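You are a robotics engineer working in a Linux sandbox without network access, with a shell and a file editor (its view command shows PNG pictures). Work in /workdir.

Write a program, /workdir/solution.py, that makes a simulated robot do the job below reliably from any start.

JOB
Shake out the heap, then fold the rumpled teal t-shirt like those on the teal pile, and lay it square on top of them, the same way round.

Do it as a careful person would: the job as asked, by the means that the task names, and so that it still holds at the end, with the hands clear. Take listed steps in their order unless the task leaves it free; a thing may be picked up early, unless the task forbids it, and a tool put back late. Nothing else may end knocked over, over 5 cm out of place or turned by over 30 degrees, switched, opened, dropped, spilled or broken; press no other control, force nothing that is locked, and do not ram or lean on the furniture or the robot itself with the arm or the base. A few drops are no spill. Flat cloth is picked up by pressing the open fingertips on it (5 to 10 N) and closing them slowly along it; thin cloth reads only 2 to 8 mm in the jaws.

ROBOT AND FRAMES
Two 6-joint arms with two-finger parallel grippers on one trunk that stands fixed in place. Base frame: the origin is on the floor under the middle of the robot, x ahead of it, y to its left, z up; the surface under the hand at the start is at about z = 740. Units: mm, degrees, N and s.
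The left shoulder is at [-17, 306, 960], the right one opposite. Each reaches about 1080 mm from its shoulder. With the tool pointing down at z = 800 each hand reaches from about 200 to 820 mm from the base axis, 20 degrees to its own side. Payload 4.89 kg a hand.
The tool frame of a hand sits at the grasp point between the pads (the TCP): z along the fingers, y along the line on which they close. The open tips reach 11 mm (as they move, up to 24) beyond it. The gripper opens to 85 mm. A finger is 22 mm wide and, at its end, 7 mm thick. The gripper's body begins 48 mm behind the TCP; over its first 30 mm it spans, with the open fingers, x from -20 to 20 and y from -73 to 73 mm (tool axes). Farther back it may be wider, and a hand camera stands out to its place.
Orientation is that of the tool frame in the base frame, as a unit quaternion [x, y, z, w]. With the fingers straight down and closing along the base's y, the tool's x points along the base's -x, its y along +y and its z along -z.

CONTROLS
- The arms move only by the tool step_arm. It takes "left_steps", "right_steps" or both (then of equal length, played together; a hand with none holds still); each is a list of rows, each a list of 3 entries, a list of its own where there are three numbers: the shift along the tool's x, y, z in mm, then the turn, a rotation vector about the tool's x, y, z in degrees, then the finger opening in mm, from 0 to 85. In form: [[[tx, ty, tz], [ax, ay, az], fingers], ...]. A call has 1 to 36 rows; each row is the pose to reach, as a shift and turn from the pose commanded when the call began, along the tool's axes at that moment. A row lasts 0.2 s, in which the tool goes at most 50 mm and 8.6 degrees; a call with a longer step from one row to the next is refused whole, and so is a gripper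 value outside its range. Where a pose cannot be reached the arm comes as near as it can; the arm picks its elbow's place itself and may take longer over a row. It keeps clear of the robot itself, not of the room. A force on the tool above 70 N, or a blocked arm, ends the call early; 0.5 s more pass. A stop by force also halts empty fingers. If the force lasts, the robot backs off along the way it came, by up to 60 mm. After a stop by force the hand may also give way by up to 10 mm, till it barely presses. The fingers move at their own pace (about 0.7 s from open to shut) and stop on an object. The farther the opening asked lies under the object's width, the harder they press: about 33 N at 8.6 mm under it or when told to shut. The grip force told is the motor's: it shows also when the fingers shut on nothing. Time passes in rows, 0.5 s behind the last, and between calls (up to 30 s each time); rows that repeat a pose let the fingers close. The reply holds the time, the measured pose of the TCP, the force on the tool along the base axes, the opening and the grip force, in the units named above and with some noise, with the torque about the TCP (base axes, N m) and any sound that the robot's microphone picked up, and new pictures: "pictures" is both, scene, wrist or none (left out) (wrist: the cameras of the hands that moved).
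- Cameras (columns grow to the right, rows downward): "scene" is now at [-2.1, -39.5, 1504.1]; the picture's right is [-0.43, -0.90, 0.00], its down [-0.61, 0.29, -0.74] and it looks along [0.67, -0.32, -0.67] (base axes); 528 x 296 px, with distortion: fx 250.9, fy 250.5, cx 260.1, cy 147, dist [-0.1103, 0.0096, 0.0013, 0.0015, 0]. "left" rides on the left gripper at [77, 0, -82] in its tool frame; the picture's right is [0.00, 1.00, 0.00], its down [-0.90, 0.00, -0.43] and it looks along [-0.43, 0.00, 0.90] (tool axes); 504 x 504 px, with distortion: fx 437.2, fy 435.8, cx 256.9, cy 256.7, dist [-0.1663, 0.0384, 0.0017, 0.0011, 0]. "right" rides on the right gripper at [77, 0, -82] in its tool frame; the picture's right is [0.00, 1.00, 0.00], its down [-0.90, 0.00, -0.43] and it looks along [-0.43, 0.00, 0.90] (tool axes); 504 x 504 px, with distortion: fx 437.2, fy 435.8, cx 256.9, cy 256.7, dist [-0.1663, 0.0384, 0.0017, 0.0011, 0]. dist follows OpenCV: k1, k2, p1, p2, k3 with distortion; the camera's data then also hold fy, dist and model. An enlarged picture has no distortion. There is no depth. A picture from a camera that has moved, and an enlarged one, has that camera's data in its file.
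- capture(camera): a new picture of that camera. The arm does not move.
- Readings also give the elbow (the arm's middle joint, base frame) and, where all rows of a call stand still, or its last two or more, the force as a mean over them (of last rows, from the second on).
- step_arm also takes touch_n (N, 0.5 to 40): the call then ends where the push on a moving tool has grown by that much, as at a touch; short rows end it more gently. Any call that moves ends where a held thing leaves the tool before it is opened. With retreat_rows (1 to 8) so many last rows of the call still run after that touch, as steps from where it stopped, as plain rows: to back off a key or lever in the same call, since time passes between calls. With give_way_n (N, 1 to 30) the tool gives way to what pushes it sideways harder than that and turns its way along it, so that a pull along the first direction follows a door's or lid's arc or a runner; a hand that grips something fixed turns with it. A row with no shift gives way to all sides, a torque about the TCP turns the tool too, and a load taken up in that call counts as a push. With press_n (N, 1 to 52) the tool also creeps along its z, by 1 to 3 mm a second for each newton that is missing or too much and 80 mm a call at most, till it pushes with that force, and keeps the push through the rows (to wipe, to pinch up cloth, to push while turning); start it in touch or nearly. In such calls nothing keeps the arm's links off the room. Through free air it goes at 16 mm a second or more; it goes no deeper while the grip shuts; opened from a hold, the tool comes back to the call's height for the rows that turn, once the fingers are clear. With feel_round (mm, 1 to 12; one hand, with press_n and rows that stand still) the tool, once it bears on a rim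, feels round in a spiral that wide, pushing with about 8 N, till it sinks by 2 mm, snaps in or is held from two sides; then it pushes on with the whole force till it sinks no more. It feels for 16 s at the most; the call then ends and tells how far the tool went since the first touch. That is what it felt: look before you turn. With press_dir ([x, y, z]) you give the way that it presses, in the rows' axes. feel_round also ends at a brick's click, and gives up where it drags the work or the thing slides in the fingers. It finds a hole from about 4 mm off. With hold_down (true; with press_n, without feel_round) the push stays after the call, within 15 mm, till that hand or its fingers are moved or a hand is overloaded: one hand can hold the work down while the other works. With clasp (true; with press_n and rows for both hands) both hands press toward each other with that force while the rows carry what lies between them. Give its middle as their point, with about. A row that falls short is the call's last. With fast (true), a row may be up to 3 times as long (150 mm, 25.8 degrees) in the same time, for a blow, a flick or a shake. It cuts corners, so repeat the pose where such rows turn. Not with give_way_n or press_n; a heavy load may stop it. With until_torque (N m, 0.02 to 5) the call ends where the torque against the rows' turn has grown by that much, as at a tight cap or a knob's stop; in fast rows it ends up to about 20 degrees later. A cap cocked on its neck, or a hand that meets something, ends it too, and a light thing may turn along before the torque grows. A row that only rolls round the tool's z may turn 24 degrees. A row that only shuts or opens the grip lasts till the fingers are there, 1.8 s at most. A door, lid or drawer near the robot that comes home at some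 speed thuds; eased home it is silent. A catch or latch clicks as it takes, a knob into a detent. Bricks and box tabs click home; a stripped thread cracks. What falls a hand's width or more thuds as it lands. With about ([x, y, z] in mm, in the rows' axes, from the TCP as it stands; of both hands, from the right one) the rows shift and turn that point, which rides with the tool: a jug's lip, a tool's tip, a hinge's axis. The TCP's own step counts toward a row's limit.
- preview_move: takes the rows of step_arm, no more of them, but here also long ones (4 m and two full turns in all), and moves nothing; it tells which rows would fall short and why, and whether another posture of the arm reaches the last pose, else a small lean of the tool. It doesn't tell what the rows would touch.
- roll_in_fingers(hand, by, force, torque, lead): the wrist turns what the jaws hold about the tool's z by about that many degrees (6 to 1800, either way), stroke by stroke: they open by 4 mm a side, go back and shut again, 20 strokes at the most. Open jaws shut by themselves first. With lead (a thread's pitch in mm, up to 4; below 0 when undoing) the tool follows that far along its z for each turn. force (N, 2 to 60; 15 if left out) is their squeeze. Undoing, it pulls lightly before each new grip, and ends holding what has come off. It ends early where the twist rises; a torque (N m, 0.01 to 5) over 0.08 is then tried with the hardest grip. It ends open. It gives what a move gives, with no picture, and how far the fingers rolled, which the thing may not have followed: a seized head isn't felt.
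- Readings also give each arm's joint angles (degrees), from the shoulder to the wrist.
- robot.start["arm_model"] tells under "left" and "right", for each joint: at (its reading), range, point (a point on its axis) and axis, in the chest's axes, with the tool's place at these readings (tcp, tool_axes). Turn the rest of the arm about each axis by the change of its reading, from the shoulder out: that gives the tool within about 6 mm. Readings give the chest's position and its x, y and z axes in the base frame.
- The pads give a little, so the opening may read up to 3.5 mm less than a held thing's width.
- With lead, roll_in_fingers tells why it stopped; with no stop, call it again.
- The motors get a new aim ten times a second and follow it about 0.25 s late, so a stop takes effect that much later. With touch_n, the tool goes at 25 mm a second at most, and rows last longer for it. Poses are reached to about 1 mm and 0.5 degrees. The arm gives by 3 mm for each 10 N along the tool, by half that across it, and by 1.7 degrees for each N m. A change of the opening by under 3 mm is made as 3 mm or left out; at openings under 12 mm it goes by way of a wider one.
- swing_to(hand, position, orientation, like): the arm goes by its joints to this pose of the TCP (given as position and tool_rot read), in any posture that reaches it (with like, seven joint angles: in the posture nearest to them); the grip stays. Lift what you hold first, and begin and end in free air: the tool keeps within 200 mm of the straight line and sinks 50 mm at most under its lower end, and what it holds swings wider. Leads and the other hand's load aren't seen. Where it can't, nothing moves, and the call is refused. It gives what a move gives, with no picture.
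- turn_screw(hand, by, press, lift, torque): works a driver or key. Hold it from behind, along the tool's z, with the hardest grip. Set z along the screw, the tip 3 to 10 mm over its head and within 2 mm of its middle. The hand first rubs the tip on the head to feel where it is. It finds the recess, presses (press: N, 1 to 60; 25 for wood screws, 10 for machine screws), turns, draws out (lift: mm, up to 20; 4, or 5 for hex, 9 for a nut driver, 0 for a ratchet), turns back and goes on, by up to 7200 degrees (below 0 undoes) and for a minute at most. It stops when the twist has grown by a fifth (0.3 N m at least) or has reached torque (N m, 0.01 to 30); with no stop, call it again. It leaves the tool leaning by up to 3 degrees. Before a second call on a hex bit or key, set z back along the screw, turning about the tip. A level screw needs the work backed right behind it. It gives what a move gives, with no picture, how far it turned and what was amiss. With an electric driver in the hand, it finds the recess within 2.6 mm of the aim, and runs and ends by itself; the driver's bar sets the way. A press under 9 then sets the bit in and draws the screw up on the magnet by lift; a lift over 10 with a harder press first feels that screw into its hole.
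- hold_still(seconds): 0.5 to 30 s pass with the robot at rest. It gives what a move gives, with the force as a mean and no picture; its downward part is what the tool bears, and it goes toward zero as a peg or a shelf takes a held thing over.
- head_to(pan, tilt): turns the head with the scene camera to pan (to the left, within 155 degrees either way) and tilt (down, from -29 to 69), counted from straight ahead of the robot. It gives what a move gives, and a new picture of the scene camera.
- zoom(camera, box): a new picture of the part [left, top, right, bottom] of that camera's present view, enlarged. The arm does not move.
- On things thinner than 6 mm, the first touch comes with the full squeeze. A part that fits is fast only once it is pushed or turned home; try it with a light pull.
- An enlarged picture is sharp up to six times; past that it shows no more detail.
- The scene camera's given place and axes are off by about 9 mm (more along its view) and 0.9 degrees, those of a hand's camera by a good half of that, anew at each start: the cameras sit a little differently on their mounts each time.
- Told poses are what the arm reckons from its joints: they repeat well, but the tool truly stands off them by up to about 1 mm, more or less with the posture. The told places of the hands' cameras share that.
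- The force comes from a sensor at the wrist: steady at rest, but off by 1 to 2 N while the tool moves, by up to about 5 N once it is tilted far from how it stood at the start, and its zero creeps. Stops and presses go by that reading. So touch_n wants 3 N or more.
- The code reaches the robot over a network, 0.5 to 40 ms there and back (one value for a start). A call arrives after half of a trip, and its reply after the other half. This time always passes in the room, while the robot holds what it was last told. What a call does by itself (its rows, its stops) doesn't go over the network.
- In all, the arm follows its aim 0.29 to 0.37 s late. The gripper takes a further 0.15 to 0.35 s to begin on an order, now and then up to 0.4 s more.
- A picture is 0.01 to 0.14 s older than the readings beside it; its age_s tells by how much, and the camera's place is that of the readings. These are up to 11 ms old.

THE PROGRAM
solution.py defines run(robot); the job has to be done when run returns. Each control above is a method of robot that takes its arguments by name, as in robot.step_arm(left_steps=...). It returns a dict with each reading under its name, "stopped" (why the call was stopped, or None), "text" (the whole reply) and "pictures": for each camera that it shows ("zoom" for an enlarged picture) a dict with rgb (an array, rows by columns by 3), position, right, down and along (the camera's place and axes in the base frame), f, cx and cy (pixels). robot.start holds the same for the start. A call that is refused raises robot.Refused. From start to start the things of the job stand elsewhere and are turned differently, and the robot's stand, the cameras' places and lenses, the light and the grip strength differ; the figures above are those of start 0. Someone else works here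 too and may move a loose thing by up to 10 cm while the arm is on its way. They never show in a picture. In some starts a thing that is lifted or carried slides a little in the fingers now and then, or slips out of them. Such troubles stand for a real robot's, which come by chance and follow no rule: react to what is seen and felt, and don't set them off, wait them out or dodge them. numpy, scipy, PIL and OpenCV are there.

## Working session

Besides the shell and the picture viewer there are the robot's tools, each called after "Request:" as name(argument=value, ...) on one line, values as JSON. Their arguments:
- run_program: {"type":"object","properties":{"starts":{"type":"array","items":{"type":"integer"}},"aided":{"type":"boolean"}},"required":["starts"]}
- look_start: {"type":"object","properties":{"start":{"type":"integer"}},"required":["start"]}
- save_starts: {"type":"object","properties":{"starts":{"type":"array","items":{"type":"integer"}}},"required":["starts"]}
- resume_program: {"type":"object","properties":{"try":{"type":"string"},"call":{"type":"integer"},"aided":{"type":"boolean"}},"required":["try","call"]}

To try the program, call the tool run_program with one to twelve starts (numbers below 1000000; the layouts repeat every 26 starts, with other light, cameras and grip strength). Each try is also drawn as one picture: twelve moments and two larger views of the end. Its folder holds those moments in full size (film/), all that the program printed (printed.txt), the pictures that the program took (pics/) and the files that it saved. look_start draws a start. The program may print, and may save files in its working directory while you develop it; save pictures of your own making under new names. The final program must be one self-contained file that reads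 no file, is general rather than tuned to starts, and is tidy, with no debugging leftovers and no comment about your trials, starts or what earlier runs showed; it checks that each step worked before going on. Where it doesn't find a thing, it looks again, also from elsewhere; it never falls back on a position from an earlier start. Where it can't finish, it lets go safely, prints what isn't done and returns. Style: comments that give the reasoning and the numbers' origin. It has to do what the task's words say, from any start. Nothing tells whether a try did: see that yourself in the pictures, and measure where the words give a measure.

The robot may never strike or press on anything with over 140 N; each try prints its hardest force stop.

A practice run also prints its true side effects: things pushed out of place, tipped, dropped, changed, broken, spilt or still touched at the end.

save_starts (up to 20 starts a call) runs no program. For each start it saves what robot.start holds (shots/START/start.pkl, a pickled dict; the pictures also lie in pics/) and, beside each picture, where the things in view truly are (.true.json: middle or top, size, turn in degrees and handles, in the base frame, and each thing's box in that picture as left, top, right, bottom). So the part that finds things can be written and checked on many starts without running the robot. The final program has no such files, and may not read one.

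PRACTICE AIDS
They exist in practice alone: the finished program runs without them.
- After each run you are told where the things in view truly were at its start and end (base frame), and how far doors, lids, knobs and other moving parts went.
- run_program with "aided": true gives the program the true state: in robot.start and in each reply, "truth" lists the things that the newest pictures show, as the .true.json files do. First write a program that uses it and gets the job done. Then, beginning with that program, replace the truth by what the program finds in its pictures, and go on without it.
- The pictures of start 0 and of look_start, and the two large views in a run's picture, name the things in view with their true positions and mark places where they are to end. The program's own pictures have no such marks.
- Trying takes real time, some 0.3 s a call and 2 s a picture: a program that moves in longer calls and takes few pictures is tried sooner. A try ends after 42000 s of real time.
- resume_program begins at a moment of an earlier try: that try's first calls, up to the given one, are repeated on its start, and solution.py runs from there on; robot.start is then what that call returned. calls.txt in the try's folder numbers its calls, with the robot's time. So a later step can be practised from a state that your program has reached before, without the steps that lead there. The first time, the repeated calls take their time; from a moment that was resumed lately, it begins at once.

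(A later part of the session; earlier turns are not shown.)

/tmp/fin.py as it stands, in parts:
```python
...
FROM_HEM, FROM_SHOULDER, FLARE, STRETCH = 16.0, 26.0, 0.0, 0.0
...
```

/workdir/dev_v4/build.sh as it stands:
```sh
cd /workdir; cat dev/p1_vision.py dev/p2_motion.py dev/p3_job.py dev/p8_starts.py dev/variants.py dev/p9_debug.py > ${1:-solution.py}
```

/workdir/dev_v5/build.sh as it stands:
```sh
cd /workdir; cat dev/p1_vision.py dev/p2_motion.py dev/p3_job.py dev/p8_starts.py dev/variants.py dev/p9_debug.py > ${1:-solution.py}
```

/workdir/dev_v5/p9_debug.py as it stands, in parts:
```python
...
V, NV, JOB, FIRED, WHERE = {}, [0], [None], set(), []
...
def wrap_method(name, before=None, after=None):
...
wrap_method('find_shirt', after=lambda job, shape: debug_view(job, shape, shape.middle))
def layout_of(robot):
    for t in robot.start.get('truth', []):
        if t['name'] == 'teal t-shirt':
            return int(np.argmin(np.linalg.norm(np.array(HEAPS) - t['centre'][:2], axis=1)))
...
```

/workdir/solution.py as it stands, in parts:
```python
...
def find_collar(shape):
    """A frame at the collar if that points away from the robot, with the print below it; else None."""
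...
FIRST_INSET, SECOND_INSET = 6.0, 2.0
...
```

View /workdir/view/a.png

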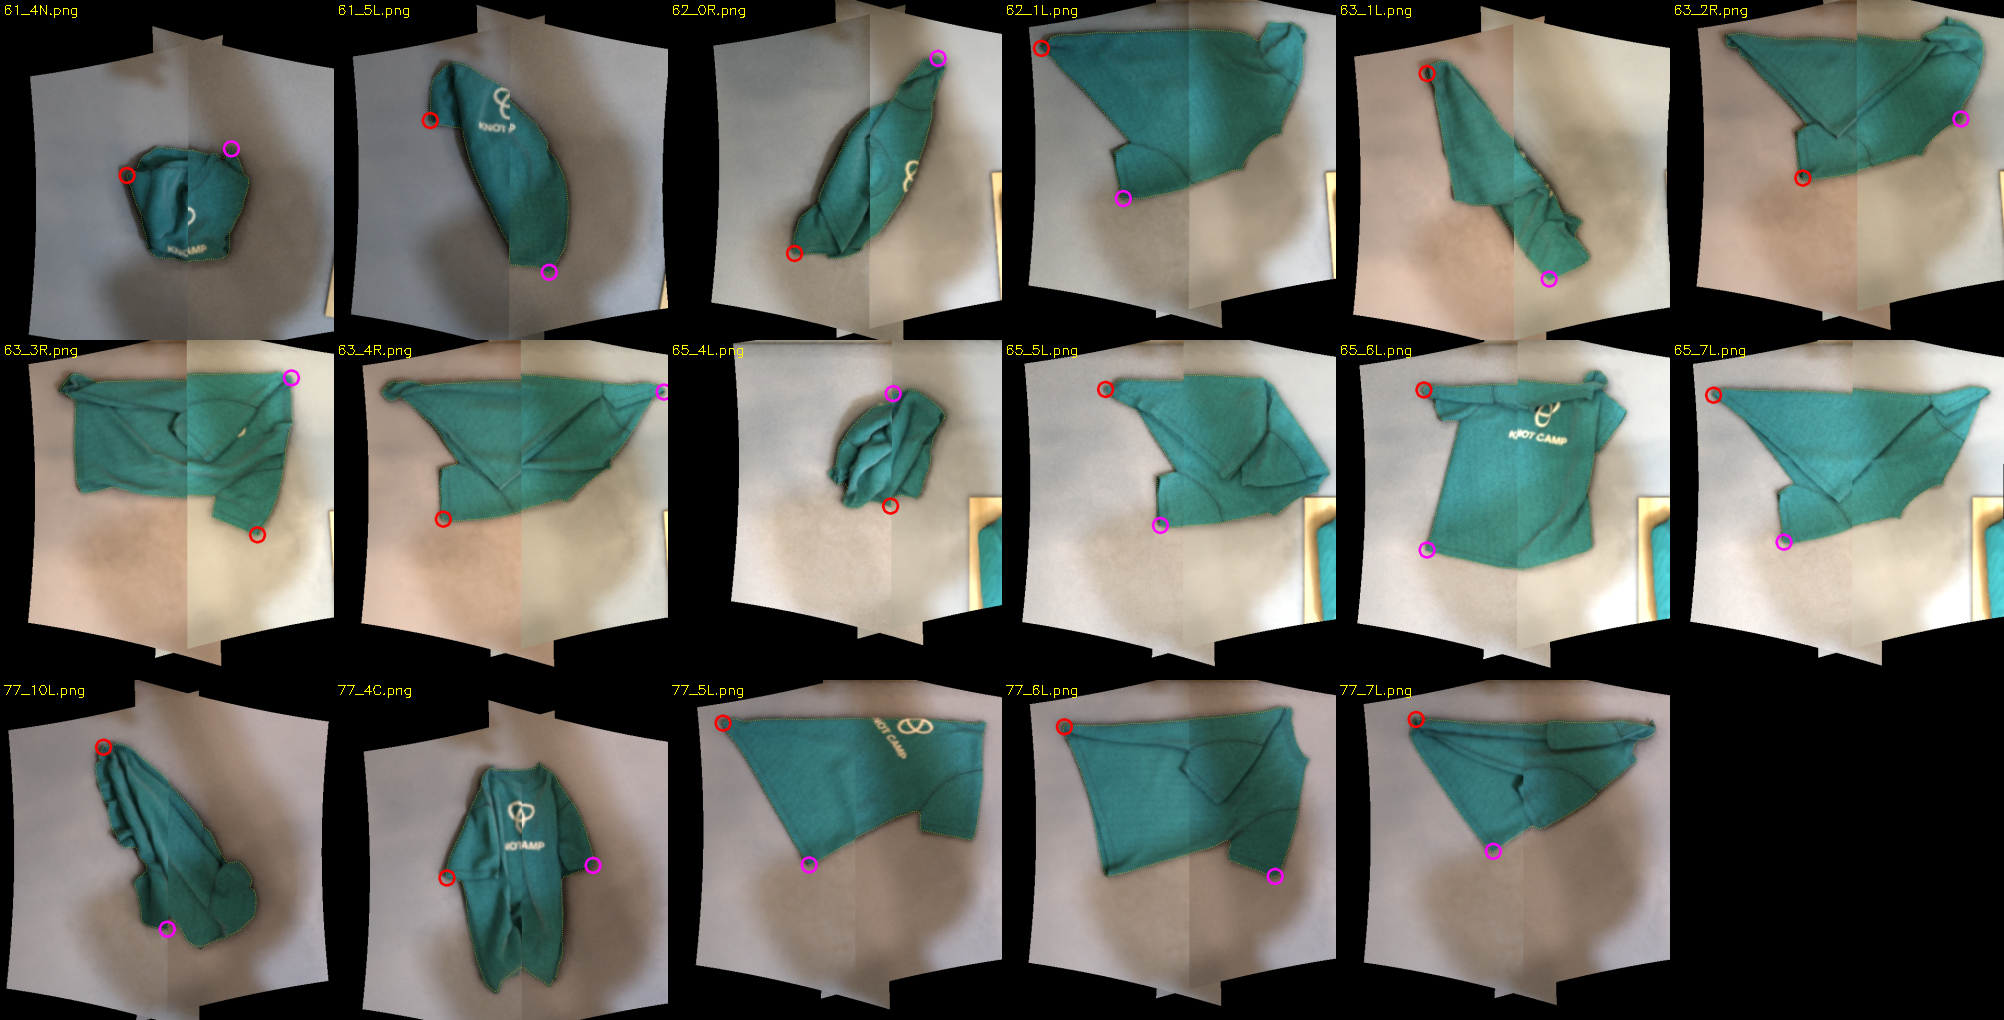

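```bash
cd /workdir; python3 - <<'E'
p='dev/p9_debug.py'; s=open(p).read()
s=s.replace("def layout_of(robot):","""def after_choose(job, r, shape):
    if V.get('refold') and r[0].__name__ == 'put_on_pile' and 'refold' not in FIRED:
        FIRED.add('refold'); collar = find_collar(shape); print('REFOLD', bool(collar))
        if collar: return job.shake_by_collar, shape, collar
wrap_method('choose_step', after=after_choose)
def layout_of(robot):""")
open(p,'w').write(s)
E
cat > dev/variants.py <<'E'
A = dict(FLARE=6.0)
B = dict(FROM_HEM=55.0, FROM_SHOULDER=45.0, FIRST_INSET=3.0, SECOND_INSET=0.0)
C = dict(STRETCH=7.0, FLARE=4.0)
D = dict(FROM_HEM=55.0, FLARE=6.0, STRETCH=6.0)
VARIANTS = {
 0: dict(A), 4: dict(A), 5: dict(A, refold=True),
 7: dict(B), 12: dict(B), 15: dict(B, refold=True),
 16: dict(C), 17: dict(C, redo=True), 18: dict(C, refold=True),
 19: dict(D), 25: dict(D), 20: dict(D, refold=True),
}
for v in VARIANTS.values(): v.setdefault('cap', 330)
E
sh dev/build.sh; python3 dev/mock.py solution.py 0 5 7 15 16 17 18 19 20 25 2>&1 | grep -E 'MOCK|RESULT|Trace|Error|FAULT|REFOLD|Setback'
```

```text
RESULT None
REFOLD True
Setback: the shirt is not where it was laid.
Setback: the shirt is not in sight.
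Setback: the shirt is not in sight.
Setback: the shirt is not in sight.
Setback: the shirt is not in sight.
Setback: the shirt is not in sight.
Setback: the shirt is not in sight.
Setback: the shirt is not in sight.
Setback: the shirt is not in sight.
Setback: the shirt is not in sight.
Setback: the shirt is not in sight.
Setback: the shirt is not in sight.
Setback: the shirt is not in sight.
Setback: the shirt is not in sight.
Setback: the shirt is not in sight.
Setback: the shirt is not in sight.
Setback: the shirt is not in sight.
Setback: the shirt is not in sight.
Setback: the shirt is not in sight.
Setback: the shirt is not in sight.
Setback: the shirt is not in sight.
Setback: the shirt is not in sight.
Setback: the shirt is not in sight.
Setback: the shirt is not in sight.
Setback: the shirt is not in sight.
Setback: the shirt is not in sight.
Setback: the shirt is not in sight.
RESULT the shirt is not folded
RESULT None
REFOLD True
Setback: the shirt is not where it was laid.
Setback: the shirt is not in sight.
Setback: the shirt is not in sight.
Setback: the shirt is not in sight.
Setback: the shirt is not in sight.
Setback: the shirt is not in sight.
Setback: the shirt is not in sight.
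Setback: the shirt is not in sight.
Setback: the shirt is not in sight.
Setback: the shirt is not in sight.
Setback: the shirt is not in sight.
Setback: the shirt is not in sight.
Setback: the shirt is not in sight.
Setback: the shirt is not in sight.
Setback: the shirt is not in sight.
Setback: the shirt is not in sight.
Setback: the shirt is not in sight.
Setback: the shirt is not in sight.
Setback: the shirt is not in sight.
Setback: the shirt is not in sight.
Setback: the shirt is not in sight.
Setback: the shirt is not in sight.
Setback: the shirt is not in sight.
Setback: the shirt is not in sight.
Setback: the shirt is not in sight.
Setback: the shirt is not in sight.
Setback: the shirt is not in sight.
RESULT the shirt is not folded
RESULT None
RESULT None
REFOLD True
Setback: the shirt is not where it was laid.
Setback: the shirt is not in sight.
Setback: the shirt is not in sight.
Setback: the shirt is not in sight.
Setback: the shirt is not in sight.
Setback: the shirt is not in sight.
Setback: the shirt is not in sight.
Setback: the shirt is not in sight.
Setback: the shirt is not in sight.
Setback: the shirt is not in sight.
Setback: the shirt is not in sight.
Setback: the shirt is not in sight.
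Setback: the shirt is not in sight.
Setback: the shirt is not in sight.
Setback: the shirt is not in sight.
Setback: the shirt is not in sight.
Setback: the shirt is not in sight.
Setback: the shirt is not in sight.
Setback: the shirt is not in sight.
Setback: the shirt is not in sight.
Setback: the shirt is not in sight.
Setback: the shirt is not in sight.
Setback: the shirt is not in sight.
Setback: the shirt is not in sight.
Setback: the shirt is not in sight.
Setback: the shirt is not in sight.
Setback: the shirt is not in sight.
RESULT the shirt is not folded
RESULT None
REFOLD True
Setback: the shirt is not where it was laid.
Setback: the shirt is not in sight.
Setback: the shirt is not in sight.
Setback: the shirt is not in sight.
Setback: the shirt is not in sight.
Setback: the shirt is not in sight.
Setback: the shirt is not in sight.
Setback: the shirt is not in sight.
Setback: the shirt is not in sight.
Setback: the shirt is not in sight.
Setback: the shirt is not in sight.
Setback: the shirt is not in sight.
Setback: the shirt is not in sight.
Setback: the shirt is not in sight.
Setback: the shirt is not in sight.
Setback: the shirt is not in sight.
Setback: the shirt is not in sight.
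Setback: the shirt is not in sight.
Setback: the shirt is not in sight.
Setback: the shirt is not in sight.
Setback: the shirt is not in sight.
Setback: the shirt is not in sight.
Setback: the shirt is not in sight.
Setback: the shirt is not in sight.
Setback: the shirt is not in sight.
Setback: the shirt is not in sight.
Setback: the shirt is not in sight.
RESULT the shirt is not folded
RESULT None
```

Request:
run_program(starts=[78,82,83,85,90,93,94,95,96,97,98,103], aided=true)

```text
start 78: the program ran to its end; ended at 168 s after 63 calls; force stops 0; side effects: none; picture: runs/016_start78/film.png
truly, at the start (base frame, mm): teal t-shirt middle [752.0, -382.0, 772.0], its own corners (two of the hem, then the upper outer ends) [[673.0, -377.0, 741.0], [746.0, -378.0, 741.0], [789.0, -486.0, 741.0], [707.0, -299.0, 741.0]], the middle of its top edge [833.0, -415.0, 745.0], 20% lying open; folded teal t-shirt middle [401.0, -273.0, 777.0], turned -85.0 degrees; folded teal t-shirt middle [403.0, -279.0, 756.0], turned -88.0 degrees; shirt board middle [400.0, -278.0, 743.0], turned -87.0 degrees
truly, at the end (base frame, mm): teal t-shirt middle [394.0, -259.0, 805.0], its own corners (two of the hem, then the upper outer ends) [[494.0, -170.0, 799.0], [479.0, -303.0, 792.0], [449.0, -247.0, 810.0], [448.0, -275.0, 793.0]], the middle of its top edge [507.0, -239.0, 789.0], 28% lying open; folded teal t-shirt middle [401.0, -273.0, 777.0], turned -85.0 degrees; folded teal t-shirt middle [403.0, -279.0, 756.0], turned -88.0 degrees; shirt board middle [400.0, -278.0, 743.0], turned -87.0 degrees

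start 82: the program ran to its end; ended at 323 s after 109 calls; force stops 0; side effects: none; picture: runs/016_start82/film.png
truly, at the start (base frame, mm): teal t-shirt middle [746.0, -452.0, 772.0], its own corners (two of the hem, then the upper outer ends) [[672.0, -424.0, 741.0], [742.0, -446.0, 741.0], [752.0, -562.0, 741.0], [727.0, -359.0, 741.0]], the middle of its top edge [814.0, -506.0, 745.0], 21% lying open; folded teal t-shirt middle [397.0, -330.0, 777.0], turned -90.0 degrees; folded teal t-shirt middle [396.0, -340.0, 756.0], turned -93.0 degrees; shirt board middle [396.0, -335.0, 743.0], turned -92.0 degrees
truly, at the end (base frame, mm): teal t-shirt middle [388.0, -324.0, 806.0], its own corners (two of the hem, then the upper outer ends) [[497.0, -281.0, 792.0], [466.0, -376.0, 792.0], [429.0, -299.0, 812.0], [410.0, -358.0, 800.0]], the middle of its top edge [505.0, -306.0, 811.0], 26% lying open; folded teal t-shirt middle [397.0, -330.0, 777.0], turned -90.0 degrees; folded teal t-shirt middle [396.0, -340.0, 756.0], turned -93.0 degrees; shirt board middle [396.0, -335.0, 743.0], turned -92.0 degrees

start 83: the program ran to its end; ended at 309 s after 104 calls; force stops 0; side effects: none; picture: runs/016_start83/film.png
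truly, at the start (base frame, mm): teal t-shirt middle [709.0, -354.0, 772.0], its own corners (two of the hem, then the upper outer ends) [[635.0, -382.0, 741.0], [702.0, -353.0, 741.0], [785.0, -434.0, 741.0], [634.0, -297.0, 741.0]], the middle of its top edge [796.0, -352.0, 745.0], 20% lying open; folded teal t-shirt middle [417.0, -354.0, 777.0], turned -100.0 degrees; folded teal t-shirt middle [414.0, -366.0, 756.0], turned -103.0 degrees; shirt board middle [415.0, -358.0, 743.0], turned -101.0 degrees
truly, at the end (base frame, mm): teal t-shirt middle [399.0, -351.0, 802.0], its own corners (two of the hem, then the upper outer ends) [[495.0, -328.0, 804.0], [492.0, -430.0, 798.0], [450.0, -327.0, 812.0], [417.0, -348.0, 800.0]], the middle of its top edge [509.0, -370.0, 790.0], 29% lying open; folded teal t-shirt middle [417.0, -354.0, 777.0], turned -100.0 degrees; folded teal t-shirt middle [414.0, -366.0, 756.0], turned -103.0 degrees; shirt board middle [415.0, -358.0, 743.0], turned -101.0 degrees

start 85: the program ran to its end; ended at 332 s after 111 calls; force stops 0; side effects: none; picture: runs/016_start85/film.png
truly, at the start (base frame, mm): teal t-shirt middle [651.0, -469.0, 772.0], its own corners (two of the hem, then the upper outer ends) [[572.0, -476.0, 741.0], [644.0, -465.0, 741.0], [703.0, -566.0, 741.0], [593.0, -394.0, 741.0]], the middle of its top edge [735.0, -489.0, 745.0], 21% lying open; folded teal t-shirt middle [372.0, -327.0, 777.0], turned -96.0 degrees; folded teal t-shirt middle [369.0, -341.0, 756.0], turned -99.0 degrees; shirt board middle [370.0, -332.0, 743.0], turned -97.0 degrees
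truly, at the end (base frame, mm): teal t-shirt middle [701.0, 182.0, 751.0], its own corners (two of the hem, then the upper outer ends) [[644.0, 138.0, 769.0], [813.0, 14.0, 747.0], [605.0, 120.0, 741.0], [608.0, 294.0, 755.0]], the middle of its top edge [587.0, 236.0, 749.0], 47% lying open

start 90: the program ran to its end; ended at 159 s after 59 calls; force stops 0; side effects: none; picture: runs/016_start90/film.png
truly, at the start (base frame, mm): teal t-shirt middle [734.0, -442.0, 772.0], its own corners (two of the hem, then the upper outer ends) [[658.0, -466.0, 741.0], [726.0, -441.0, 741.0], [805.0, -526.0, 741.0], [662.0, -381.0, 741.0]], the middle of its top edge [821.0, -445.0, 745.0], 21% lying open; folded teal t-shirt middle [405.0, -360.0, 777.0], turned -112.0 degrees; folded teal t-shirt middle [399.0, -364.0, 756.0], turned -114.0 degrees; shirt board middle [402.0, -365.0, 743.0], turned -113.0 degrees
truly, at the end (base frame, mm): teal t-shirt middle [393.0, -359.0, 802.0], its own corners (two of the hem, then the upper outer ends) [[500.0, -337.0, 799.0], [457.0, -434.0, 803.0], [448.0, -354.0, 801.0], [418.0, -375.0, 803.0]], the middle of its top edge [497.0, -408.0, 789.0], 29% lying open; folded teal t-shirt middle [405.0, -360.0, 777.0], turned -112.0 degrees; folded teal t-shirt middle [399.0, -364.0, 756.0], turned -114.0 degrees; shirt board middle [402.0, -365.0, 743.0], turned -113.0 degrees

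start 93: the program ran to its end; ended at 330 s after 118 calls; force stops 0; side effects: camp tee is still touched; picture: runs/016_start93/film.png
truly, at the start (base frame, mm): teal t-shirt middle [754.0, -437.0, 772.0], its own corners (two of the hem, then the upper outer ends) [[676.0, -429.0, 741.0], [748.0, -433.0, 741.0], [787.0, -543.0, 741.0], [713.0, -352.0, 741.0]], the middle of its top edge [833.0, -474.0, 745.0], 20% lying open; folded teal t-shirt middle [401.0, -288.0, 777.0], turned -86.0 degrees; folded teal t-shirt middle [403.0, -294.0, 756.0], turned -89.0 degrees; shirt board middle [400.0, -293.0, 743.0], turned -88.0 degrees
truly, at the end (base frame, mm): teal t-shirt middle [554.0, 129.0, 1024.0], its own corners (two of the hem, then the upper outer ends) [[546.0, 175.0, 771.0], [507.0, -22.0, 857.0], [554.0, -61.0, 1174.0], [593.0, 252.0, 979.0]], the middle of its top edge [564.0, 228.0, 1183.0], 13% lying open

start 94: the program ran to its end; ended at 162 s after 61 calls; force stops 0; side effects: none; picture: runs/016_start94/film.png
truly, at the start (base frame, mm): teal t-shirt middle [700.0, -474.0, 772.0], its own corners (two of the hem, then the upper outer ends) [[622.0, -490.0, 741.0], [692.0, -471.0, 741.0], [763.0, -564.0, 741.0], [634.0, -405.0, 741.0]], the middle of its top edge [786.0, -484.0, 745.0], 21% lying open; folded teal t-shirt middle [406.0, -270.0, 777.0], turned -85.0 degrees; folded teal t-shirt middle [408.0, -276.0, 756.0], turned -88.0 degrees; shirt board middle [405.0, -275.0, 743.0], turned -86.0 degrees
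truly, at the end (base frame, mm): teal t-shirt middle [396.0, -279.0, 800.0], its own corners (two of the hem, then the upper outer ends) [[493.0, -240.0, 801.0], [492.0, -313.0, 798.0], [462.0, -253.0, 808.0], [416.0, -292.0, 800.0]], the middle of its top edge [505.0, -269.0, 792.0], 28% lying open; folded teal t-shirt middle [406.0, -270.0, 777.0], turned -85.0 degrees; folded teal t-shirt middle [408.0, -276.0, 756.0], turned -88.0 degrees; shirt board middle [405.0, -275.0, 743.0], turned -86.0 degrees

start 95: the program ran to its end; ended at 361 s after 117 calls; force stops 0; side effects: none; picture: runs/016_start95/film.png
truly, at the start (base frame, mm): teal t-shirt middle [651.0, -451.0, 772.0], its own corners (two of the hem, then the upper outer ends) [[572.0, -446.0, 741.0], [645.0, -447.0, 741.0], [689.0, -555.0, 741.0], [605.0, -368.0, 741.0]], the middle of its top edge [732.0, -484.0, 745.0], 21% lying open; folded teal t-shirt middle [387.0, -320.0, 777.0], turned -104.0 degrees; folded teal t-shirt middle [383.0, -330.0, 756.0], turned -106.0 degrees; shirt board middle [384.0, -325.0, 743.0], turned -105.0 degrees
truly, at the end (base frame, mm): teal t-shirt middle [579.0, 103.0, 751.0], its own corners (two of the hem, then the upper outer ends) [[390.0, 90.0, 744.0], [350.0, 64.0, 742.0], [674.0, 134.0, 747.0], [727.0, 70.0, 741.0]], the middle of its top edge [765.0, 113.0, 742.0], 45% lying open; folded teal t-shirt middle [387.0, -320.0, 777.0], turned -103.0 degrees; folded teal t-shirt middle [383.0, -330.0, 756.0], turned -106.0 degrees; shirt board middle [384.0, -325.0, 743.0], turned -105.0 degrees

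start 96: the program ran to its end; ended at 337 s after 113 calls; force stops 0; side effects: none; picture: runs/016_start96/film.png
truly, at the start (base frame, mm): teal t-shirt middle [739.0, -353.0, 772.0], its own corners (two of the hem, then the upper outer ends) [[665.0, -325.0, 741.0], [735.0, -347.0, 741.0], [745.0, -463.0, 741.0], [721.0, -260.0, 741.0]], the middle of its top edge [807.0, -408.0, 745.0], 21% lying open; folded teal t-shirt middle [401.0, -341.0, 777.0], turned -105.0 degrees; folded teal t-shirt middle [397.0, -349.0, 756.0], turned -108.0 degrees; shirt board middle [399.0, -345.0, 743.0], turned -107.0 degrees
truly, at the end (base frame, mm): teal t-shirt middle [537.0, 130.0, 753.0], its own corners (two of the hem, then the upper outer ends) [[574.0, 156.0, 742.0], [757.0, 282.0, 747.0], [519.0, 193.0, 741.0], [531.0, 41.0, 741.0]], the middle of its top edge [369.0, 96.0, 742.0], 47% lying open; folded teal t-shirt middle [401.0, -341.0, 777.0], turned -105.0 degrees; folded teal t-shirt middle [397.0, -349.0, 756.0], turned -108.0 degrees; shirt board middle [399.0, -345.0, 743.0], turned -107.0 degrees

start 97: the program ran to its end; ended at 170 s after 62 calls; force stops 0; side effects: none; picture: runs/016_start97/film.png
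truly, at the start (base frame, mm): teal t-shirt middle [683.0, -470.0, 772.0], its own corners (two of the hem, then the upper outer ends) [[608.0, -495.0, 741.0], [676.0, -469.0, 741.0], [757.0, -553.0, 741.0], [610.0, -410.0, 741.0]], the middle of its top edge [770.0, -470.0, 745.0], 21% lying open; folded teal t-shirt middle [413.0, -359.0, 777.0], turned -95.0 degrees; folded teal t-shirt middle [411.0, -373.0, 756.0], turned -98.0 degrees; shirt board middle [411.0, -364.0, 743.0], turned -97.0 degrees
truly, at the end (base frame, mm): teal t-shirt middle [399.0, -362.0, 799.0], its own corners (two of the hem, then the upper outer ends) [[500.0, -308.0, 792.0], [479.0, -429.0, 797.0], [441.0, -340.0, 798.0], [405.0, -394.0, 802.0]], the middle of its top edge [517.0, -375.0, 789.0], 30% lying open; folded teal t-shirt middle [413.0, -359.0, 777.0], turned -95.0 degrees; folded teal t-shirt middle [411.0, -373.0, 756.0], turned -98.0 degrees; shirt board middle [411.0, -364.0, 743.0], turned -97.0 degrees

start 98: the program ran to its end; ended at 307 s after 106 calls; force stops 0; side effects: none; picture: runs/016_start98/film.png
truly, at the start (base frame, mm): teal t-shirt middle [685.0, -469.0, 772.0], its own corners (two of the hem, then the upper outer ends) [[608.0, -449.0, 741.0], [679.0, -464.0, 741.0], [702.0, -578.0, 741.0], [656.0, -379.0, 741.0]], the middle of its top edge [758.0, -516.0, 745.0], 20% lying open; folded teal t-shirt middle [425.0, -297.0, 777.0], turned -105.0 degrees; folded teal t-shirt middle [421.0, -306.0, 756.0], turned -108.0 degrees; shirt board middle [422.0, -302.0, 743.0], turned -106.0 degrees
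truly, at the end (base frame, mm): teal t-shirt middle [411.0, -293.0, 802.0], its own corners (two of the hem, then the upper outer ends) [[535.0, -268.0, 797.0], [500.0, -359.0, 798.0], [452.0, -256.0, 801.0], [429.0, -313.0, 805.0]], the middle of its top edge [518.0, -322.0, 795.0], 28% lying open; folded teal t-shirt middle [425.0, -297.0, 777.0], turned -105.0 degrees; folded teal t-shirt middle [421.0, -306.0, 756.0], turned -108.0 degrees; shirt board middle [422.0, -302.0, 743.0], turned -106.0 degrees

start 103: the program ran to its end; ended at 177 s after 64 calls; force stops 0; side effects: none; picture: runs/016_start103/film.png
truly, at the start (base frame, mm): teal t-shirt middle [670.0, -466.0, 772.0], its own corners (two of the hem, then the upper outer ends) [[591.0, -455.0, 741.0], [664.0, -461.0, 741.0], [700.0, -572.0, 741.0], [630.0, -380.0, 741.0]], the middle of its top edge [748.0, -503.0, 745.0], 20% lying open; folded teal t-shirt middle [393.0, -358.0, 777.0], turned -73.0 degrees; folded teal t-shirt middle [395.0, -361.0, 756.0], turned -76.0 degrees; shirt board middle [393.0, -363.0, 743.0], turned -75.0 degrees
truly, at the end (base frame, mm): teal t-shirt middle [384.0, -360.0, 800.0], its own corners (two of the hem, then the upper outer ends) [[462.0, -263.0, 792.0], [500.0, -400.0, 801.0], [435.0, -330.0, 799.0], [405.0, -385.0, 799.0]], the middle of its top edge [491.0, -328.0, 792.0], 29% lying open; folded teal t-shirt middle [393.0, -358.0, 777.0], turned -73.0 degrees; folded teal t-shirt middle [395.0, -361.0, 756.0], turned -76.0 degrees; shirt board middle [393.0, -363.0, 743.0], turned -75.0 degrees
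```

```bash
cd /workdir; python3 dev/judge.py runs/016_*; for k in 78 82 83 85 90 93; do echo "=== $k"; grep -v '^ *$' runs/016_start$k/printed.txt | sed '/solution.py/,$d' | grep -vE '^    truth|shift|piles|^\[pinched|^\[survey|^pile|^\[stack|find_shirt|shake_and_lay|^\[end' | cut -c1-150; done
```

```text
103 FL [ 84. 112.] FR [  84. -104.] NL [-99.  93.] NR [-96. -92.] w 217/185 neck [102.   0.] top 827 | strip [204. 194. 185. 181. 180. 180.] neck -1 collar 1 print 6 | stack [183. 189. 196. 200. 207.] [207. 225.] 0.87
78 FL [ 97. 102.] FR [ 79. -94.] NL [-95.  83.] NR [-102.  -79.] w 196/162 neck [109.  25.] top 841 | strip [184. 166. 159. 157. 169. 165.] neck 6 collar 6 print -2 | stack [164. 180. 194. 201. 201.] [204. 220.] 0.86
82 FL [96. 87.] FR [103. -61.] NL [-104.   75.] NR [-108.  -85.] w 148/160 neck [108.  24.] top 840 | strip [193. 189. 166. 158. 158. 161.] neck 3 collar -1 print 3 | stack [166. 173. 177. 182. 181.] [183. 229.] 0.90
83 FL [90. 87.] FR [ 87. -94.] NL [-117.   91.] NR [-110.  -90.] w 181/182 neck [93.  0.] top 823 | strip [202. 200. 194. 190. 189. 188.] neck -6 collar -5 print 1 | stack [188. 193. 196. 195. 188.] [197. 231.] 0.90
85 not on pile
90 FL [95. 90.] FR [101. -95.] NL [-109.   89.] NR [-103. -103.] w 185/192 neck [103. -10.] top 823 | strip [208. 202. 201. 192. 191. 186.] neck -5 collar -4 print 4 | stack [192. 193. 196. 198. 194.] [198. 230.] 0.93
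93 not on pile
94 FL [96. 82.] FR [  89. -105.] NL [-105.   79.] NR [-106.  -87.] w 187/167 neck [99. -8.] top 820 | strip [181. 183. 179. 178. 182. 186.] neck 1 collar 2 print 5 | stack [169. 181. 188. 193. 195.] [197. 224.] 0.88
95 not on pile
96 not on pile
97 FL [101.  82.] FR [ 96. -87.] NL [-107.   87.] NR [-113.  -84.] w 169/171 neck [105.  -7.] top 825 | strip [209. 200. 192. 182. 178. 173.] neck 2 collar 6 print 12 | stack [179. 190. 199. 194. 202.] [208. 233.] 0.87
98 FL [95. 86.] FR [ 97. -90.] NL [-103.   94.] NR [-107.  -87.] w 177/180 neck [96. -0.] top 824 | strip [201. 198. 190. 181. 182. 184.] neck -5 collar -5 print -8 | stack [187. 185. 189. 194. 191.] [197. 224.] 0.89
=== 78
layout 0 {'FLARE': 6.0, 'cap': 330}
>> shake_out t 25.6
    spread False 308.8 [589.1  51.5] 42.6 L [134. 185. 109.  81.  83.   0.] R [157. 244. 137.  47. -26.   0.] hem True
>> lay_out t 61.7
    spread True 433.6 [285.7 101.3] -0.0 L [136. 151. 157. 178. 193. 173.] R [154. 153. 151. 161. 198. 178.] hem True
>> fold_side t 89.0 1
    spread True 434.5 [292.4 114.6] 0.8 L [86. 82. 81. 81. 83. 86.] R [154. 159. 157. 174. 210. 181.] hem False
>> fold_side t 107.0 -1
    spread True 427.5 [297.9  83.2] 3.9 L [117. 105.  92.  84.  87.  82.] R [67. 61. 68. 75. 83. 84.] hem False
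>> put_on_pile t 128.7
    excess [-2.  -1.3  2.  24.3] overhang 3.2 collar [109.7  20.1] print 3173
>> square_up t 157.1
    excess [-2.3 -1.6  2.1 20.5] overhang 2.5 collar [109.7  19.4] print 3172
inspect None
>> put_down t 163.0 True
RESULT None
=== 82
layout 4 {'FLARE': 6.0, 'cap': 330}
>> shake_out t 24.8
    spread False 315.8 [526.9  58.8] 10.7 L [131. 174. 146. 128. 196.   0.] R [141. 158. 189. 178. -50.   0.] hem True
>> lay_out t 55.0
    spread True 429.8 [287.7 100.7] -1.5 L [143. 157. 160. 214. 226. 160.] R [153. 158. 155. 163. 184. 184.] hem True
>> fold_side t 82.7 1
    spread True 427.8 [293.2 108.8] -1.1 L [89. 84. 76. 80. 85. 88.] R [154. 159. 156. 167. 188. 178.] hem False
>> fold_side t 107.1 -1
    spread True 423.5 [300.3  54.8] 3.2 L [136. 129. 115. 103.  95.  89.] R [47. 49. 47. 52. 75. 85.] hem False
>> fold_side t 128.8 1
    spread True 430.1 [299.   90.1] 1.4 L [60. 65. 65. 67. 73. 75.] R [ 78.  81.  88.  95.  98. 100.] hem False
>> shake_by_collar t 151.0
    spread False 411.0 [310.9 109.6] -2.9 L [ 72.  67. 114. 112.  95.  78.] R [ 86. 107. 108. 108.  83.  75.] hem False
>> shake_out t 192.3
    spread False 295.1 [627.9  15.2] 47.2 L [145. 197.  72.  50.  52.   0.] R [221. 169.  79.  20. -29.   0.] hem True
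>> lay_out t 223.8
    spread True 436.1 [286.2  96.5] 0.1 L [159. 160. 158. 164. 191. 169.] R [146. 161. 161. 168. 188. 191.] hem True
>> fold_side t 248.2 1
    spread True 435.6 [287.2 103.2] 0.5 L [96. 93. 88. 85. 88. 89.] R [144. 158. 161. 170. 192. 190.] hem False
>> fold_side t 270.6 -1
    spread True 419.8 [296.5  55.7] 6.0 L [134. 123. 105.  91.  85.  80.] R [64. 65. 63. 67. 76. 83.] hem False
>> put_on_pile t 293.1
    excess [ 1.9 -3.2  3.7 -1.9] overhang 2.6 collar [108.8   0.2] print 3115
inspect None
>> put_down t 318.0 True
RESULT None
=== 83
layout 5 {'FLARE': 6.0, 'refold': True, 'cap': 330}
>> shake_out t 27.9
    spread False 314.1 [606.5 128.9] -44.8 L [157. 239. 124.  47. -18.   0.] R [137. 185. 103.  60.  83.   0.] hem True
>> lay_out t 63.9
    spread True 425.1 [287.5 107.1] -3.5 L [151. 156. 157. 179. 182. 155.] R [162. 156. 153. 147. 167. 168.] hem True
>> fold_side t 91.6 1
    spread True 427.8 [287.4 115.5] -2.3 L [97. 93. 89. 86. 88. 90.] R [161. 159. 156. 156. 175. 178.] hem False
>> fold_side t 114.2 -1
    spread True 428.3 [284.3 104.2] -1.1 L [98. 96. 92. 89. 87. 86.] R [101.  99.  92.  84.  89.  93.] hem False
REFOLD True
>> shake_by_collar t 136.4
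    spread False 405.0 [332.2 100.3] 1.1 L [107. 111. 105. 132. 117.  92.] R [112. 121. 118. 148. 132. 102.] hem False
>> shake_out t 172.2
    spread False 319.4 [520.9  81.8] 9.2 L [169. 164. 153. 168.   0.   0.] R [154. 159. 161. 225.   0.   0.] hem True
>> lay_out t 204.8
    spread True 434.5 [288.2  97.5] -0.6 L [157. 158. 158. 179. 193. 169.] R [158. 159. 156. 192. 211. 172.] hem True
>> fold_side t 232.4 1
    spread True 433.4 [290.  111.3] 0.5 L [94. 96. 93. 89. 92. 92.] R [158. 158. 158. 203. 234. 179.] hem False
>> fold_side t 254.9 -1
    spread True 429.7 [292. 100.] -0.5 L [106. 107. 106. 101. 100.  97.] R [96. 93. 88. 89. 89. 93.] hem False
>> put_on_pile t 274.8
    excess [10.8  4.3 -2.6  4.9] overhang 6.1 collar [107.2   1.4] print 3217
inspect None
>> put_down t 303.6 True
RESULT None
=== 85
layout 7 {'FROM_HEM': 55.0, 'FROM_SHOULDER': 45.0, 'FIRST_INSET': 3.0, 'SECOND_INSET': 0.0, 'cap': 330}
>> shake_out t 27.0
    spread False 309.4 [525.1 118. ] -4.7 L [142. 157. 208. 227.   0.   0.] R [144. 173. 153. 194.   0.   0.] hem True
>> lay_out t 65.5
    spread True 434.3 [287.7 101. ] -0.5 L [151. 157. 158. 191. 187. 157.] R [157. 157. 157. 204. 234. 174.] hem True
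>> fold_side t 93.2 1
    spread True 425.3 [298. 113.] -0.9 L [ 91.  96.  97.  97.  99. 100.] R [154. 158. 159. 211. 229. 163.] hem False
>> fold_side t 117.3 -1
    spread True 422.9 [297.8  77.9] 1.4 L [115. 119. 118. 114. 112. 105.] R [68. 67. 68. 74. 84. 92.] hem False
>> put_on_pile t 139.2
Setback: an arm fell short.
>> put_down t 167.8 True
Setback while letting go: an arm fell short.
>> put_down t 169.8 True
Setback while letting go: an arm fell short.
>> put_down t 171.2 False
Setback while letting go: an arm fell short.
    excess [ 3.   0.4 23.6 14.1] overhang 4.2 collar [127.   24.3] print 3404
>> square_up t 175.6
    excess [ 2.7  0.3 23.7 12.7] overhang 3.6 collar [126.6  23.4] print 3393
inspect the shirt lies off the edges of the pile
Again, since the shirt lies off the edges of the pile.
>> take_off_pile t 182.4
    spread False 217.5 [393.2  85.2] -10.2 L [124. 170. 128.   0.   0.   0.] R [61. 69. 72.  0.  0.  0.] hem False
>> shake_by_collar t 200.7
    spread False 221.9 [527.3  75.6] 15.6 L [ 85. 105.  90.   0.   0.   0.] R [136. 142.  82.   0.   0.   0.] hem False
>> shake_out t 266.2
    spread False 318.0 [623.2 231.4] -50.8 L [152. 168.  99.  47.  -8.   0.] R [124. 178.  98.  67.  57.   0.] hem False
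>> shake_out t 296.0
    spread False 326.0 [592.9 244.6] -39.6 L [134. 177. 109.  52.  -6.   0.] R [ 77. 107. 100.  83.  72.   0.] hem False
>> shake_out t 327.3
y", line 1275, in run
    print('RESULT', job.do())
                    ~~~~~~^^
=== 90
layout 12 {'FROM_HEM': 55.0, 'FROM_SHOULDER': 45.0, 'FIRST_INSET': 3.0, 'SECOND_INSET': 0.0, 'cap': 330}
>> shake_out t 25.4
    spread False 311.2 [583.  143.8] -38.7 L [159. 247. 137.  53. -25.   0.] R [135. 195. 115.  62.  95.   0.] hem True
>> lay_out t 58.5
    spread True 431.0 [288.1 103.3] -1.0 L [156. 157. 160. 200. 202. 158.] R [148. 159. 157. 200. 223. 169.] hem True
>> fold_side t 82.1 1
    spread True 428.5 [290.5 123.6] 0.1 L [101. 100.  99.  95.  96.  95.] R [151. 159. 159. 209. 231. 169.] hem False
>> fold_side t 105.1 -1
    spread True 423.4 [292.2 110.9] 0.3 L [113. 110. 109. 103. 101.  98.] R [95. 92. 91. 89. 90. 89.] hem False
>> put_on_pile t 127.7
    excess [2.9 6.3 4.3 5.6] overhang 4.3 collar [116.6  -9.6] print 3535
inspect None
>> put_down t 154.4 True
RESULT None
=== 93
layout 15 {'FROM_HEM': 55.0, 'FROM_SHOULDER': 45.0, 'FIRST_INSET': 3.0, 'SECOND_INSET': 0.0, 'refold': True, 'cap': 330}
>> shake_out t 24.8
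    spread False 311.1 [606.2  60.1] 49.3 L [149. 189.  94.  53.  57.   0.] R [284. 215. 109.  45. -23.   0.] hem True
>> lay_out t 55.6
    spread True 432.6 [287.1 103.2] -1.4 L [154. 159. 161. 173. 198. 166.] R [158. 162. 156. 158. 176. 176.] hem True
>> fold_side t 82.9 1
    spread True 428.5 [290.5 122.3] -2.0 L [102.  98.  92.  93.  98. 100.] R [158. 159. 158. 164. 179. 178.] hem False
>> fold_side t 105.1 -1
    spread True 426.7 [289.  107.2] -1.4 L [106. 106. 104. 102. 103. 100.] R [95. 92. 86. 87. 93. 94.] hem False
REFOLD True
>> shake_by_collar t 126.6
    spread False 410.3 [326.8 128.5] -4.7 L [100. 101. 118. 116. 106.  94.] R [103. 114. 126. 125. 113.  88.] hem False
>> shake_out t 164.2
    spread False 400.3 [465.7 156.8] -23.7 L [138. 151. 174. 228. 173.  73.] R [136. 137. 132. 184. 130.  82.] hem False
>> shake_out t 211.2
    spread False 260.0 [618.3 132.7] 39.2 L [117. 141. 105.  59.   0.   0.] R [317. 200.  56. -13.   0.   0.] hem False
>> shake_out t 240.0
    spread False 355.2 [511.5   9. ] 32.4 L [121. 198. 195. 184. 124.  72.] R [188. 205. 235. 134.  14. -22.] hem True
>> lay_out t 269.9
Setback: an arm fell short.
>> put_down t 274.5 True
    spread False 355.9 [512.3   8.5] 32.8 L [122. 198. 194. 183. 123.  72.] R [187. 205. 235. 133.  15. -20.] hem True
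>> lay_out t 285.3
Setback: an arm fell short.
>> put_down t 290.0 True
    spread False 355.9 [511.9   8.5] 32.7 L [122. 198. 195. 183. 124.  73.] R [187. 205. 235. 132.  15. -21.] hem True
>> lay_out t 300.7
Setback: an arm fell short.
>> put_down t 305.4 True
    spread False 356.2 [511.7   8.4] 32.7 L [122. 198. 195. 183. 124.  73.] R [187. 204. 235. 134.  15. -20.] hem True
>> shake_out t 316.2
Traceback (most recent call last):
```

```bash
cd /workdir; for k in 94 95 96 97 98 103; do echo "=== $k"; grep -v '^ *$' runs/016_start$k/printed.txt | sed '/solution.py/,$d' | grep -vE '^    truth|shift|piles|^\[pinched|^\[survey|^pile|^\[stack|find_shirt|shake_and_lay|^\[end' | cut -c1-150; done
```

```text
=== 94
layout 16 {'STRETCH': 7.0, 'FLARE': 4.0, 'cap': 330}
>> shake_out t 24.7
    spread False 310.1 [536.7  62.8] 9.1 L [135. 173. 144. 164. 192.   0.] R [ 142.  157.  233.  174. -189.    0.] hem True
>> lay_out t 57.8
    spread True 431.6 [289.7 104.9] -0.5 L [145. 156. 157. 173. 176. 155.] R [161. 156. 155. 189. 216. 169.] hem True
>> fold_side t 85.3 1
    spread True 431.8 [289.9 114.2] 1.4 L [92. 87. 86. 84. 88. 91.] R [161. 158. 158. 204. 227. 172.] hem False
>> fold_side t 107.9 -1
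    spread True 432.2 [285.4  89. ] 3.3 L [90. 90. 90. 87. 89. 89.] R [92. 93. 89. 90. 94. 94.] hem False
>> put_on_pile t 125.6
    excess [ 3.1 17.9 -0.  -4.6] overhang 2.2 collar [111.1  -6.6] print 3460
>> square_up t 150.5
    excess [ 3.2 13.8  0.5 -4.6] overhang 2.2 collar [111.5  -6.5] print 3453
inspect None
>> put_down t 157.1 True
RESULT None
=== 95
layout 17 {'STRETCH': 7.0, 'FLARE': 4.0, 'redo': True, 'cap': 330}
>> shake_out t 24.3
    spread False 314.3 [619.3  70.3] 51.6 L [147. 181.  86.  64.  50.   0.] R [271. 218. 108.  44. -21.   0.] hem True
>> lay_out t 60.0
    spread True 429.7 [285.9 110.3] -1.8 L [148. 157. 159. 210. 201. 143.] R [151. 158. 155. 170. 182. 159.] hem True
>> fold_side t 84.2 1
    spread True 430.9 [287.3 129.7] -0.1 L [91. 87. 90. 92. 94. 91.] R [151. 159. 157. 185. 197. 166.] hem False
>> fold_side t 106.3 -1
    spread True 430.0 [282.9 103.6] 0.6 L [102. 101. 102.  99.  98.  94.] R [84. 83. 83. 86. 93. 95.] hem False
>> put_on_pile t 129.5
    excess [ 4.7  2.6 -2.2 12.3] overhang 3.9 collar [107.    1.1] print 3622
inspect None
Again, since of a test.
>> take_off_pile t 160.2
    spread False 206.8 [399.5 152.1] -11.4 L [ 48. 107.  56.   0.   0.   0.] R [137. 124. 105.   0.   0.   0.] hem False
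>> shake_by_collar t 181.8
    spread True 426.7 [310.7 127.9] -5.2 L [103. 111. 120. 136. 133. 111.] R [106. 116. 125. 128. 127. 127.] hem False
>> fold_side t 223.6 1
    spread True 423.4 [320.1 127.8] -2.0 L [112. 111. 109. 108. 110. 112.] R [105. 124. 138. 140. 137. 135.] hem False
>> fold_side t 247.0 -1
    spread True 423.3 [323.   69.2] 2.6 L [163. 160. 153. 141. 133. 130.] R [61. 64. 55. 63. 79. 84.] hem False
>> fold_side t 270.2 1
    spread True 421.7 [332.1 120.9] -0.4 L [44. 52. 61. 69. 81. 99.] R [ 98. 107.  99.  97.  97.  94.] hem False
>> fold_side t 293.6 -1
    spread True 425.6 [334.3 115.4] -0.9 L [52. 60. 69. 74. 84. 98.] R [91. 80. 82. 85. 89. 99.] hem False
>> shake_by_collar t 312.7
Setback: the right hand holds no cloth.
>> put_down t 354.7 True
Traceback (most recent call last):
=== 96
layout 18 {'STRETCH': 7.0, 'FLARE': 4.0, 'refold': True, 'cap': 330}
>> shake_out t 24.7
    spread False 319.8 [525.9 136.1] -17.4 L [136. 162. 279. 137. -21.   0.] R [120. 178. 143. 122. 186.   0.] hem True
>> lay_out t 54.8
    spread True 434.7 [287.5 105.2] -0.3 L [151. 157. 158. 171. 182. 167.] R [160. 158. 156. 192. 190. 184.] hem True
>> fold_side t 83.9 1
    spread True 438.1 [286.1 111.6] 0.1 L [103. 100.  97.  93.  97. 100.] R [160. 158. 159. 199. 197. 189.] hem True
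>> fold_side t 106.3 -1
    spread True 435.1 [284.6 108.1] -0.3 L [ 94.  98.  97.  94.  99. 100.] R [108.  99.  96.  96.  98. 100.] hem False
REFOLD True
>> shake_by_collar t 129.8
    spread False 422.9 [328.6 165.1] -8.6 L [ 65.  77.  80. 112. 112.  91.] R [172. 160. 147. 164. 153. 132.] hem False
>> shake_out t 173.9
    spread False 318.6 [628.7  26.3] 57.6 L [147. 197.  85.  64.  47.   0.] R [181. 141.  75.  32.  -7.   0.] hem False
>> shake_out t 198.1
    spread False 336.0 [509.5 168.4] -25.3 L [144. 163. 171. 121.  35.   0.] R [161. 154. 134.  98.  64.   0.] hem False
>> shake_out t 230.1
    spread False 345.5 [505.7  75.2] 29.9 L [110. 147. 112.  85. 102.  54.] R [138. 168. 282. 175.  21. -43.] hem False
>> shake_out t 256.6
    spread False 274.4 [678.   63.8] 60.4 L [103.  98. 102.  82.  33.   0.] R [163. 118.  32.   9. -22.   0.] hem False
>> shake_out t 288.8
    spread False 314.6 [498.1  74.6] -5.5 L [170. 158. 171. 178.   0.   0.] R [187. 168. 134. 128.   0.   0.] hem False
>> draw_out t 315.0
>> trail t 326.5
Traceback (most recent call last):
=== 97
layout 19 {'FROM_HEM': 55.0, 'FLARE': 6.0, 'STRETCH': 6.0, 'cap': 330}
>> shake_out t 25.2
    spread False 307.7 [520.  112.2] -4.0 L [149. 160. 174. 233.   0.   0.] R [170. 167. 153. 195.   0.   0.] hem True
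>> lay_out t 61.0
    spread True 422.0 [288.4 100. ] -1.1 L [152. 156. 158. 185. 217. 163.] R [148. 156. 156. 161. 186. 168.] hem True
>> fold_side t 87.9 1
    spread True 428.0 [291.5 119.1] -2.3 L [102.  95.  93.  90.  90.  90.] R [150. 158. 159. 168. 195. 172.] hem False
>> fold_side t 110.1 -1
    spread True 425.5 [294.6 122.2] -4.4 L [97. 95. 90. 87. 83. 80.] R [113. 106. 101.  96.  95.  93.] hem False
>> put_on_pile t 132.0
    excess [ 3.8  8.5  7.1 10.3] overhang 5.3 collar [118.4  -4. ] print 3594
>> square_up t 158.1
    excess [ 4.5  8.5  6.3 11. ] overhang 3.8 collar [117.6  -4. ] print 3574
inspect None
>> put_down t 164.9 True
RESULT None
=== 98
layout 20 {'FROM_HEM': 55.0, 'FLARE': 6.0, 'STRETCH': 6.0, 'refold': True, 'cap': 330}
>> shake_out t 24.8
    spread False 312.3 [543.8  48.7] 27.6 L [116. 183. 140. 109. 153.   0.] R [135. 168. 244. 100. -32.   0.] hem True
>> lay_out t 64.8
    spread True 435.4 [289.  101.3] -1.1 L [153. 158. 159. 183. 176. 164.] R [160. 160. 157. 195. 221. 170.] hem True
>> fold_side t 92.5 1
    spread True 435.5 [290.7 108.8] -0.3 L [95. 92. 88. 86. 88. 90.] R [159. 158. 158. 209. 224. 169.] hem False
>> fold_side t 115.0 -1
    spread True 428.8 [296.8 106.5] -2.9 L [91. 96. 91. 89. 89. 88.] R [ 96.  99. 100. 102.  97.  91.] hem False
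REFOLD True
>> shake_by_collar t 137.1
    spread False 412.7 [328.3  50.1] 6.2 L [ 91. 111. 135. 121.  89.  71.] R [ 62.  67.  68. 103.  99.  87.] hem False
>> shake_out t 182.1
    spread False 320.4 [614.8 180.2] -52.3 L [168. 212. 107.  46. -12.   0.] R [145. 188.  98.  67.  79.   0.] hem True
>> lay_out t 207.2
    spread True 426.9 [290.7 103.3] -2.7 L [156. 159. 158. 208. 234. 169.] R [162. 159. 156. 190. 187. 183.] hem True
>> fold_side t 235.0 1
    spread True 430.5 [294.6 109.5] -2.1 L [96. 93. 90. 86. 90. 95.] R [160. 159. 158. 194. 195. 181.] hem False
>> fold_side t 257.5 -1
    spread True 429.6 [294.7  97.3] -2.0 L [106. 105. 101.  96.  96.  96.] R [96. 94. 89. 85. 86. 88.] hem False
>> put_on_pile t 275.2
    excess [3.2 0.8 0.3 8.3] overhang 5.7 collar [109.7   0.5] print 3288
inspect None
>> put_down t 302.6 True
RESULT None
=== 103
layout 25 {'FROM_HEM': 55.0, 'FLARE': 6.0, 'STRETCH': 6.0, 'cap': 330}
>> shake_out t 25.0
    spread False 311.0 [587.7 147.9] -35.6 L [159. 250. 135.  55. -25.   0.] R [135. 189. 105.  64. 104.   0.] hem True
>> lay_out t 60.4
    spread True 434.2 [287.5 102.5] -1.0 L [153. 158. 159. 172. 195. 160.] R [153. 159. 157. 176. 194. 169.] hem True
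>> fold_side t 85.8 1
    spread True 430.8 [291.9 118.4] -1.4 L [101.  90.  89.  87.  90.  91.] R [151. 158. 160. 191. 203. 172.] hem False
>> fold_side t 108.9 -1
    spread True 426.8 [295.8 120.2] -3.8 L [98. 93. 91. 89. 88. 87.] R [105. 102.  94.  92.  92.  92.] hem False
>> put_on_pile t 131.8
Setback: an arm fell short.
>> put_down t 155.1 True
    excess [-1.5  8.2  7.1 14.7] overhang 1.9 collar [115.   3.] print 3193
>> square_up t 164.5
    excess [-2.   6.7  7.5 14.6] overhang 2.3 collar [115.3   2.5] print 3092
inspect None
>> put_down t 171.2 True
RESULT None
```

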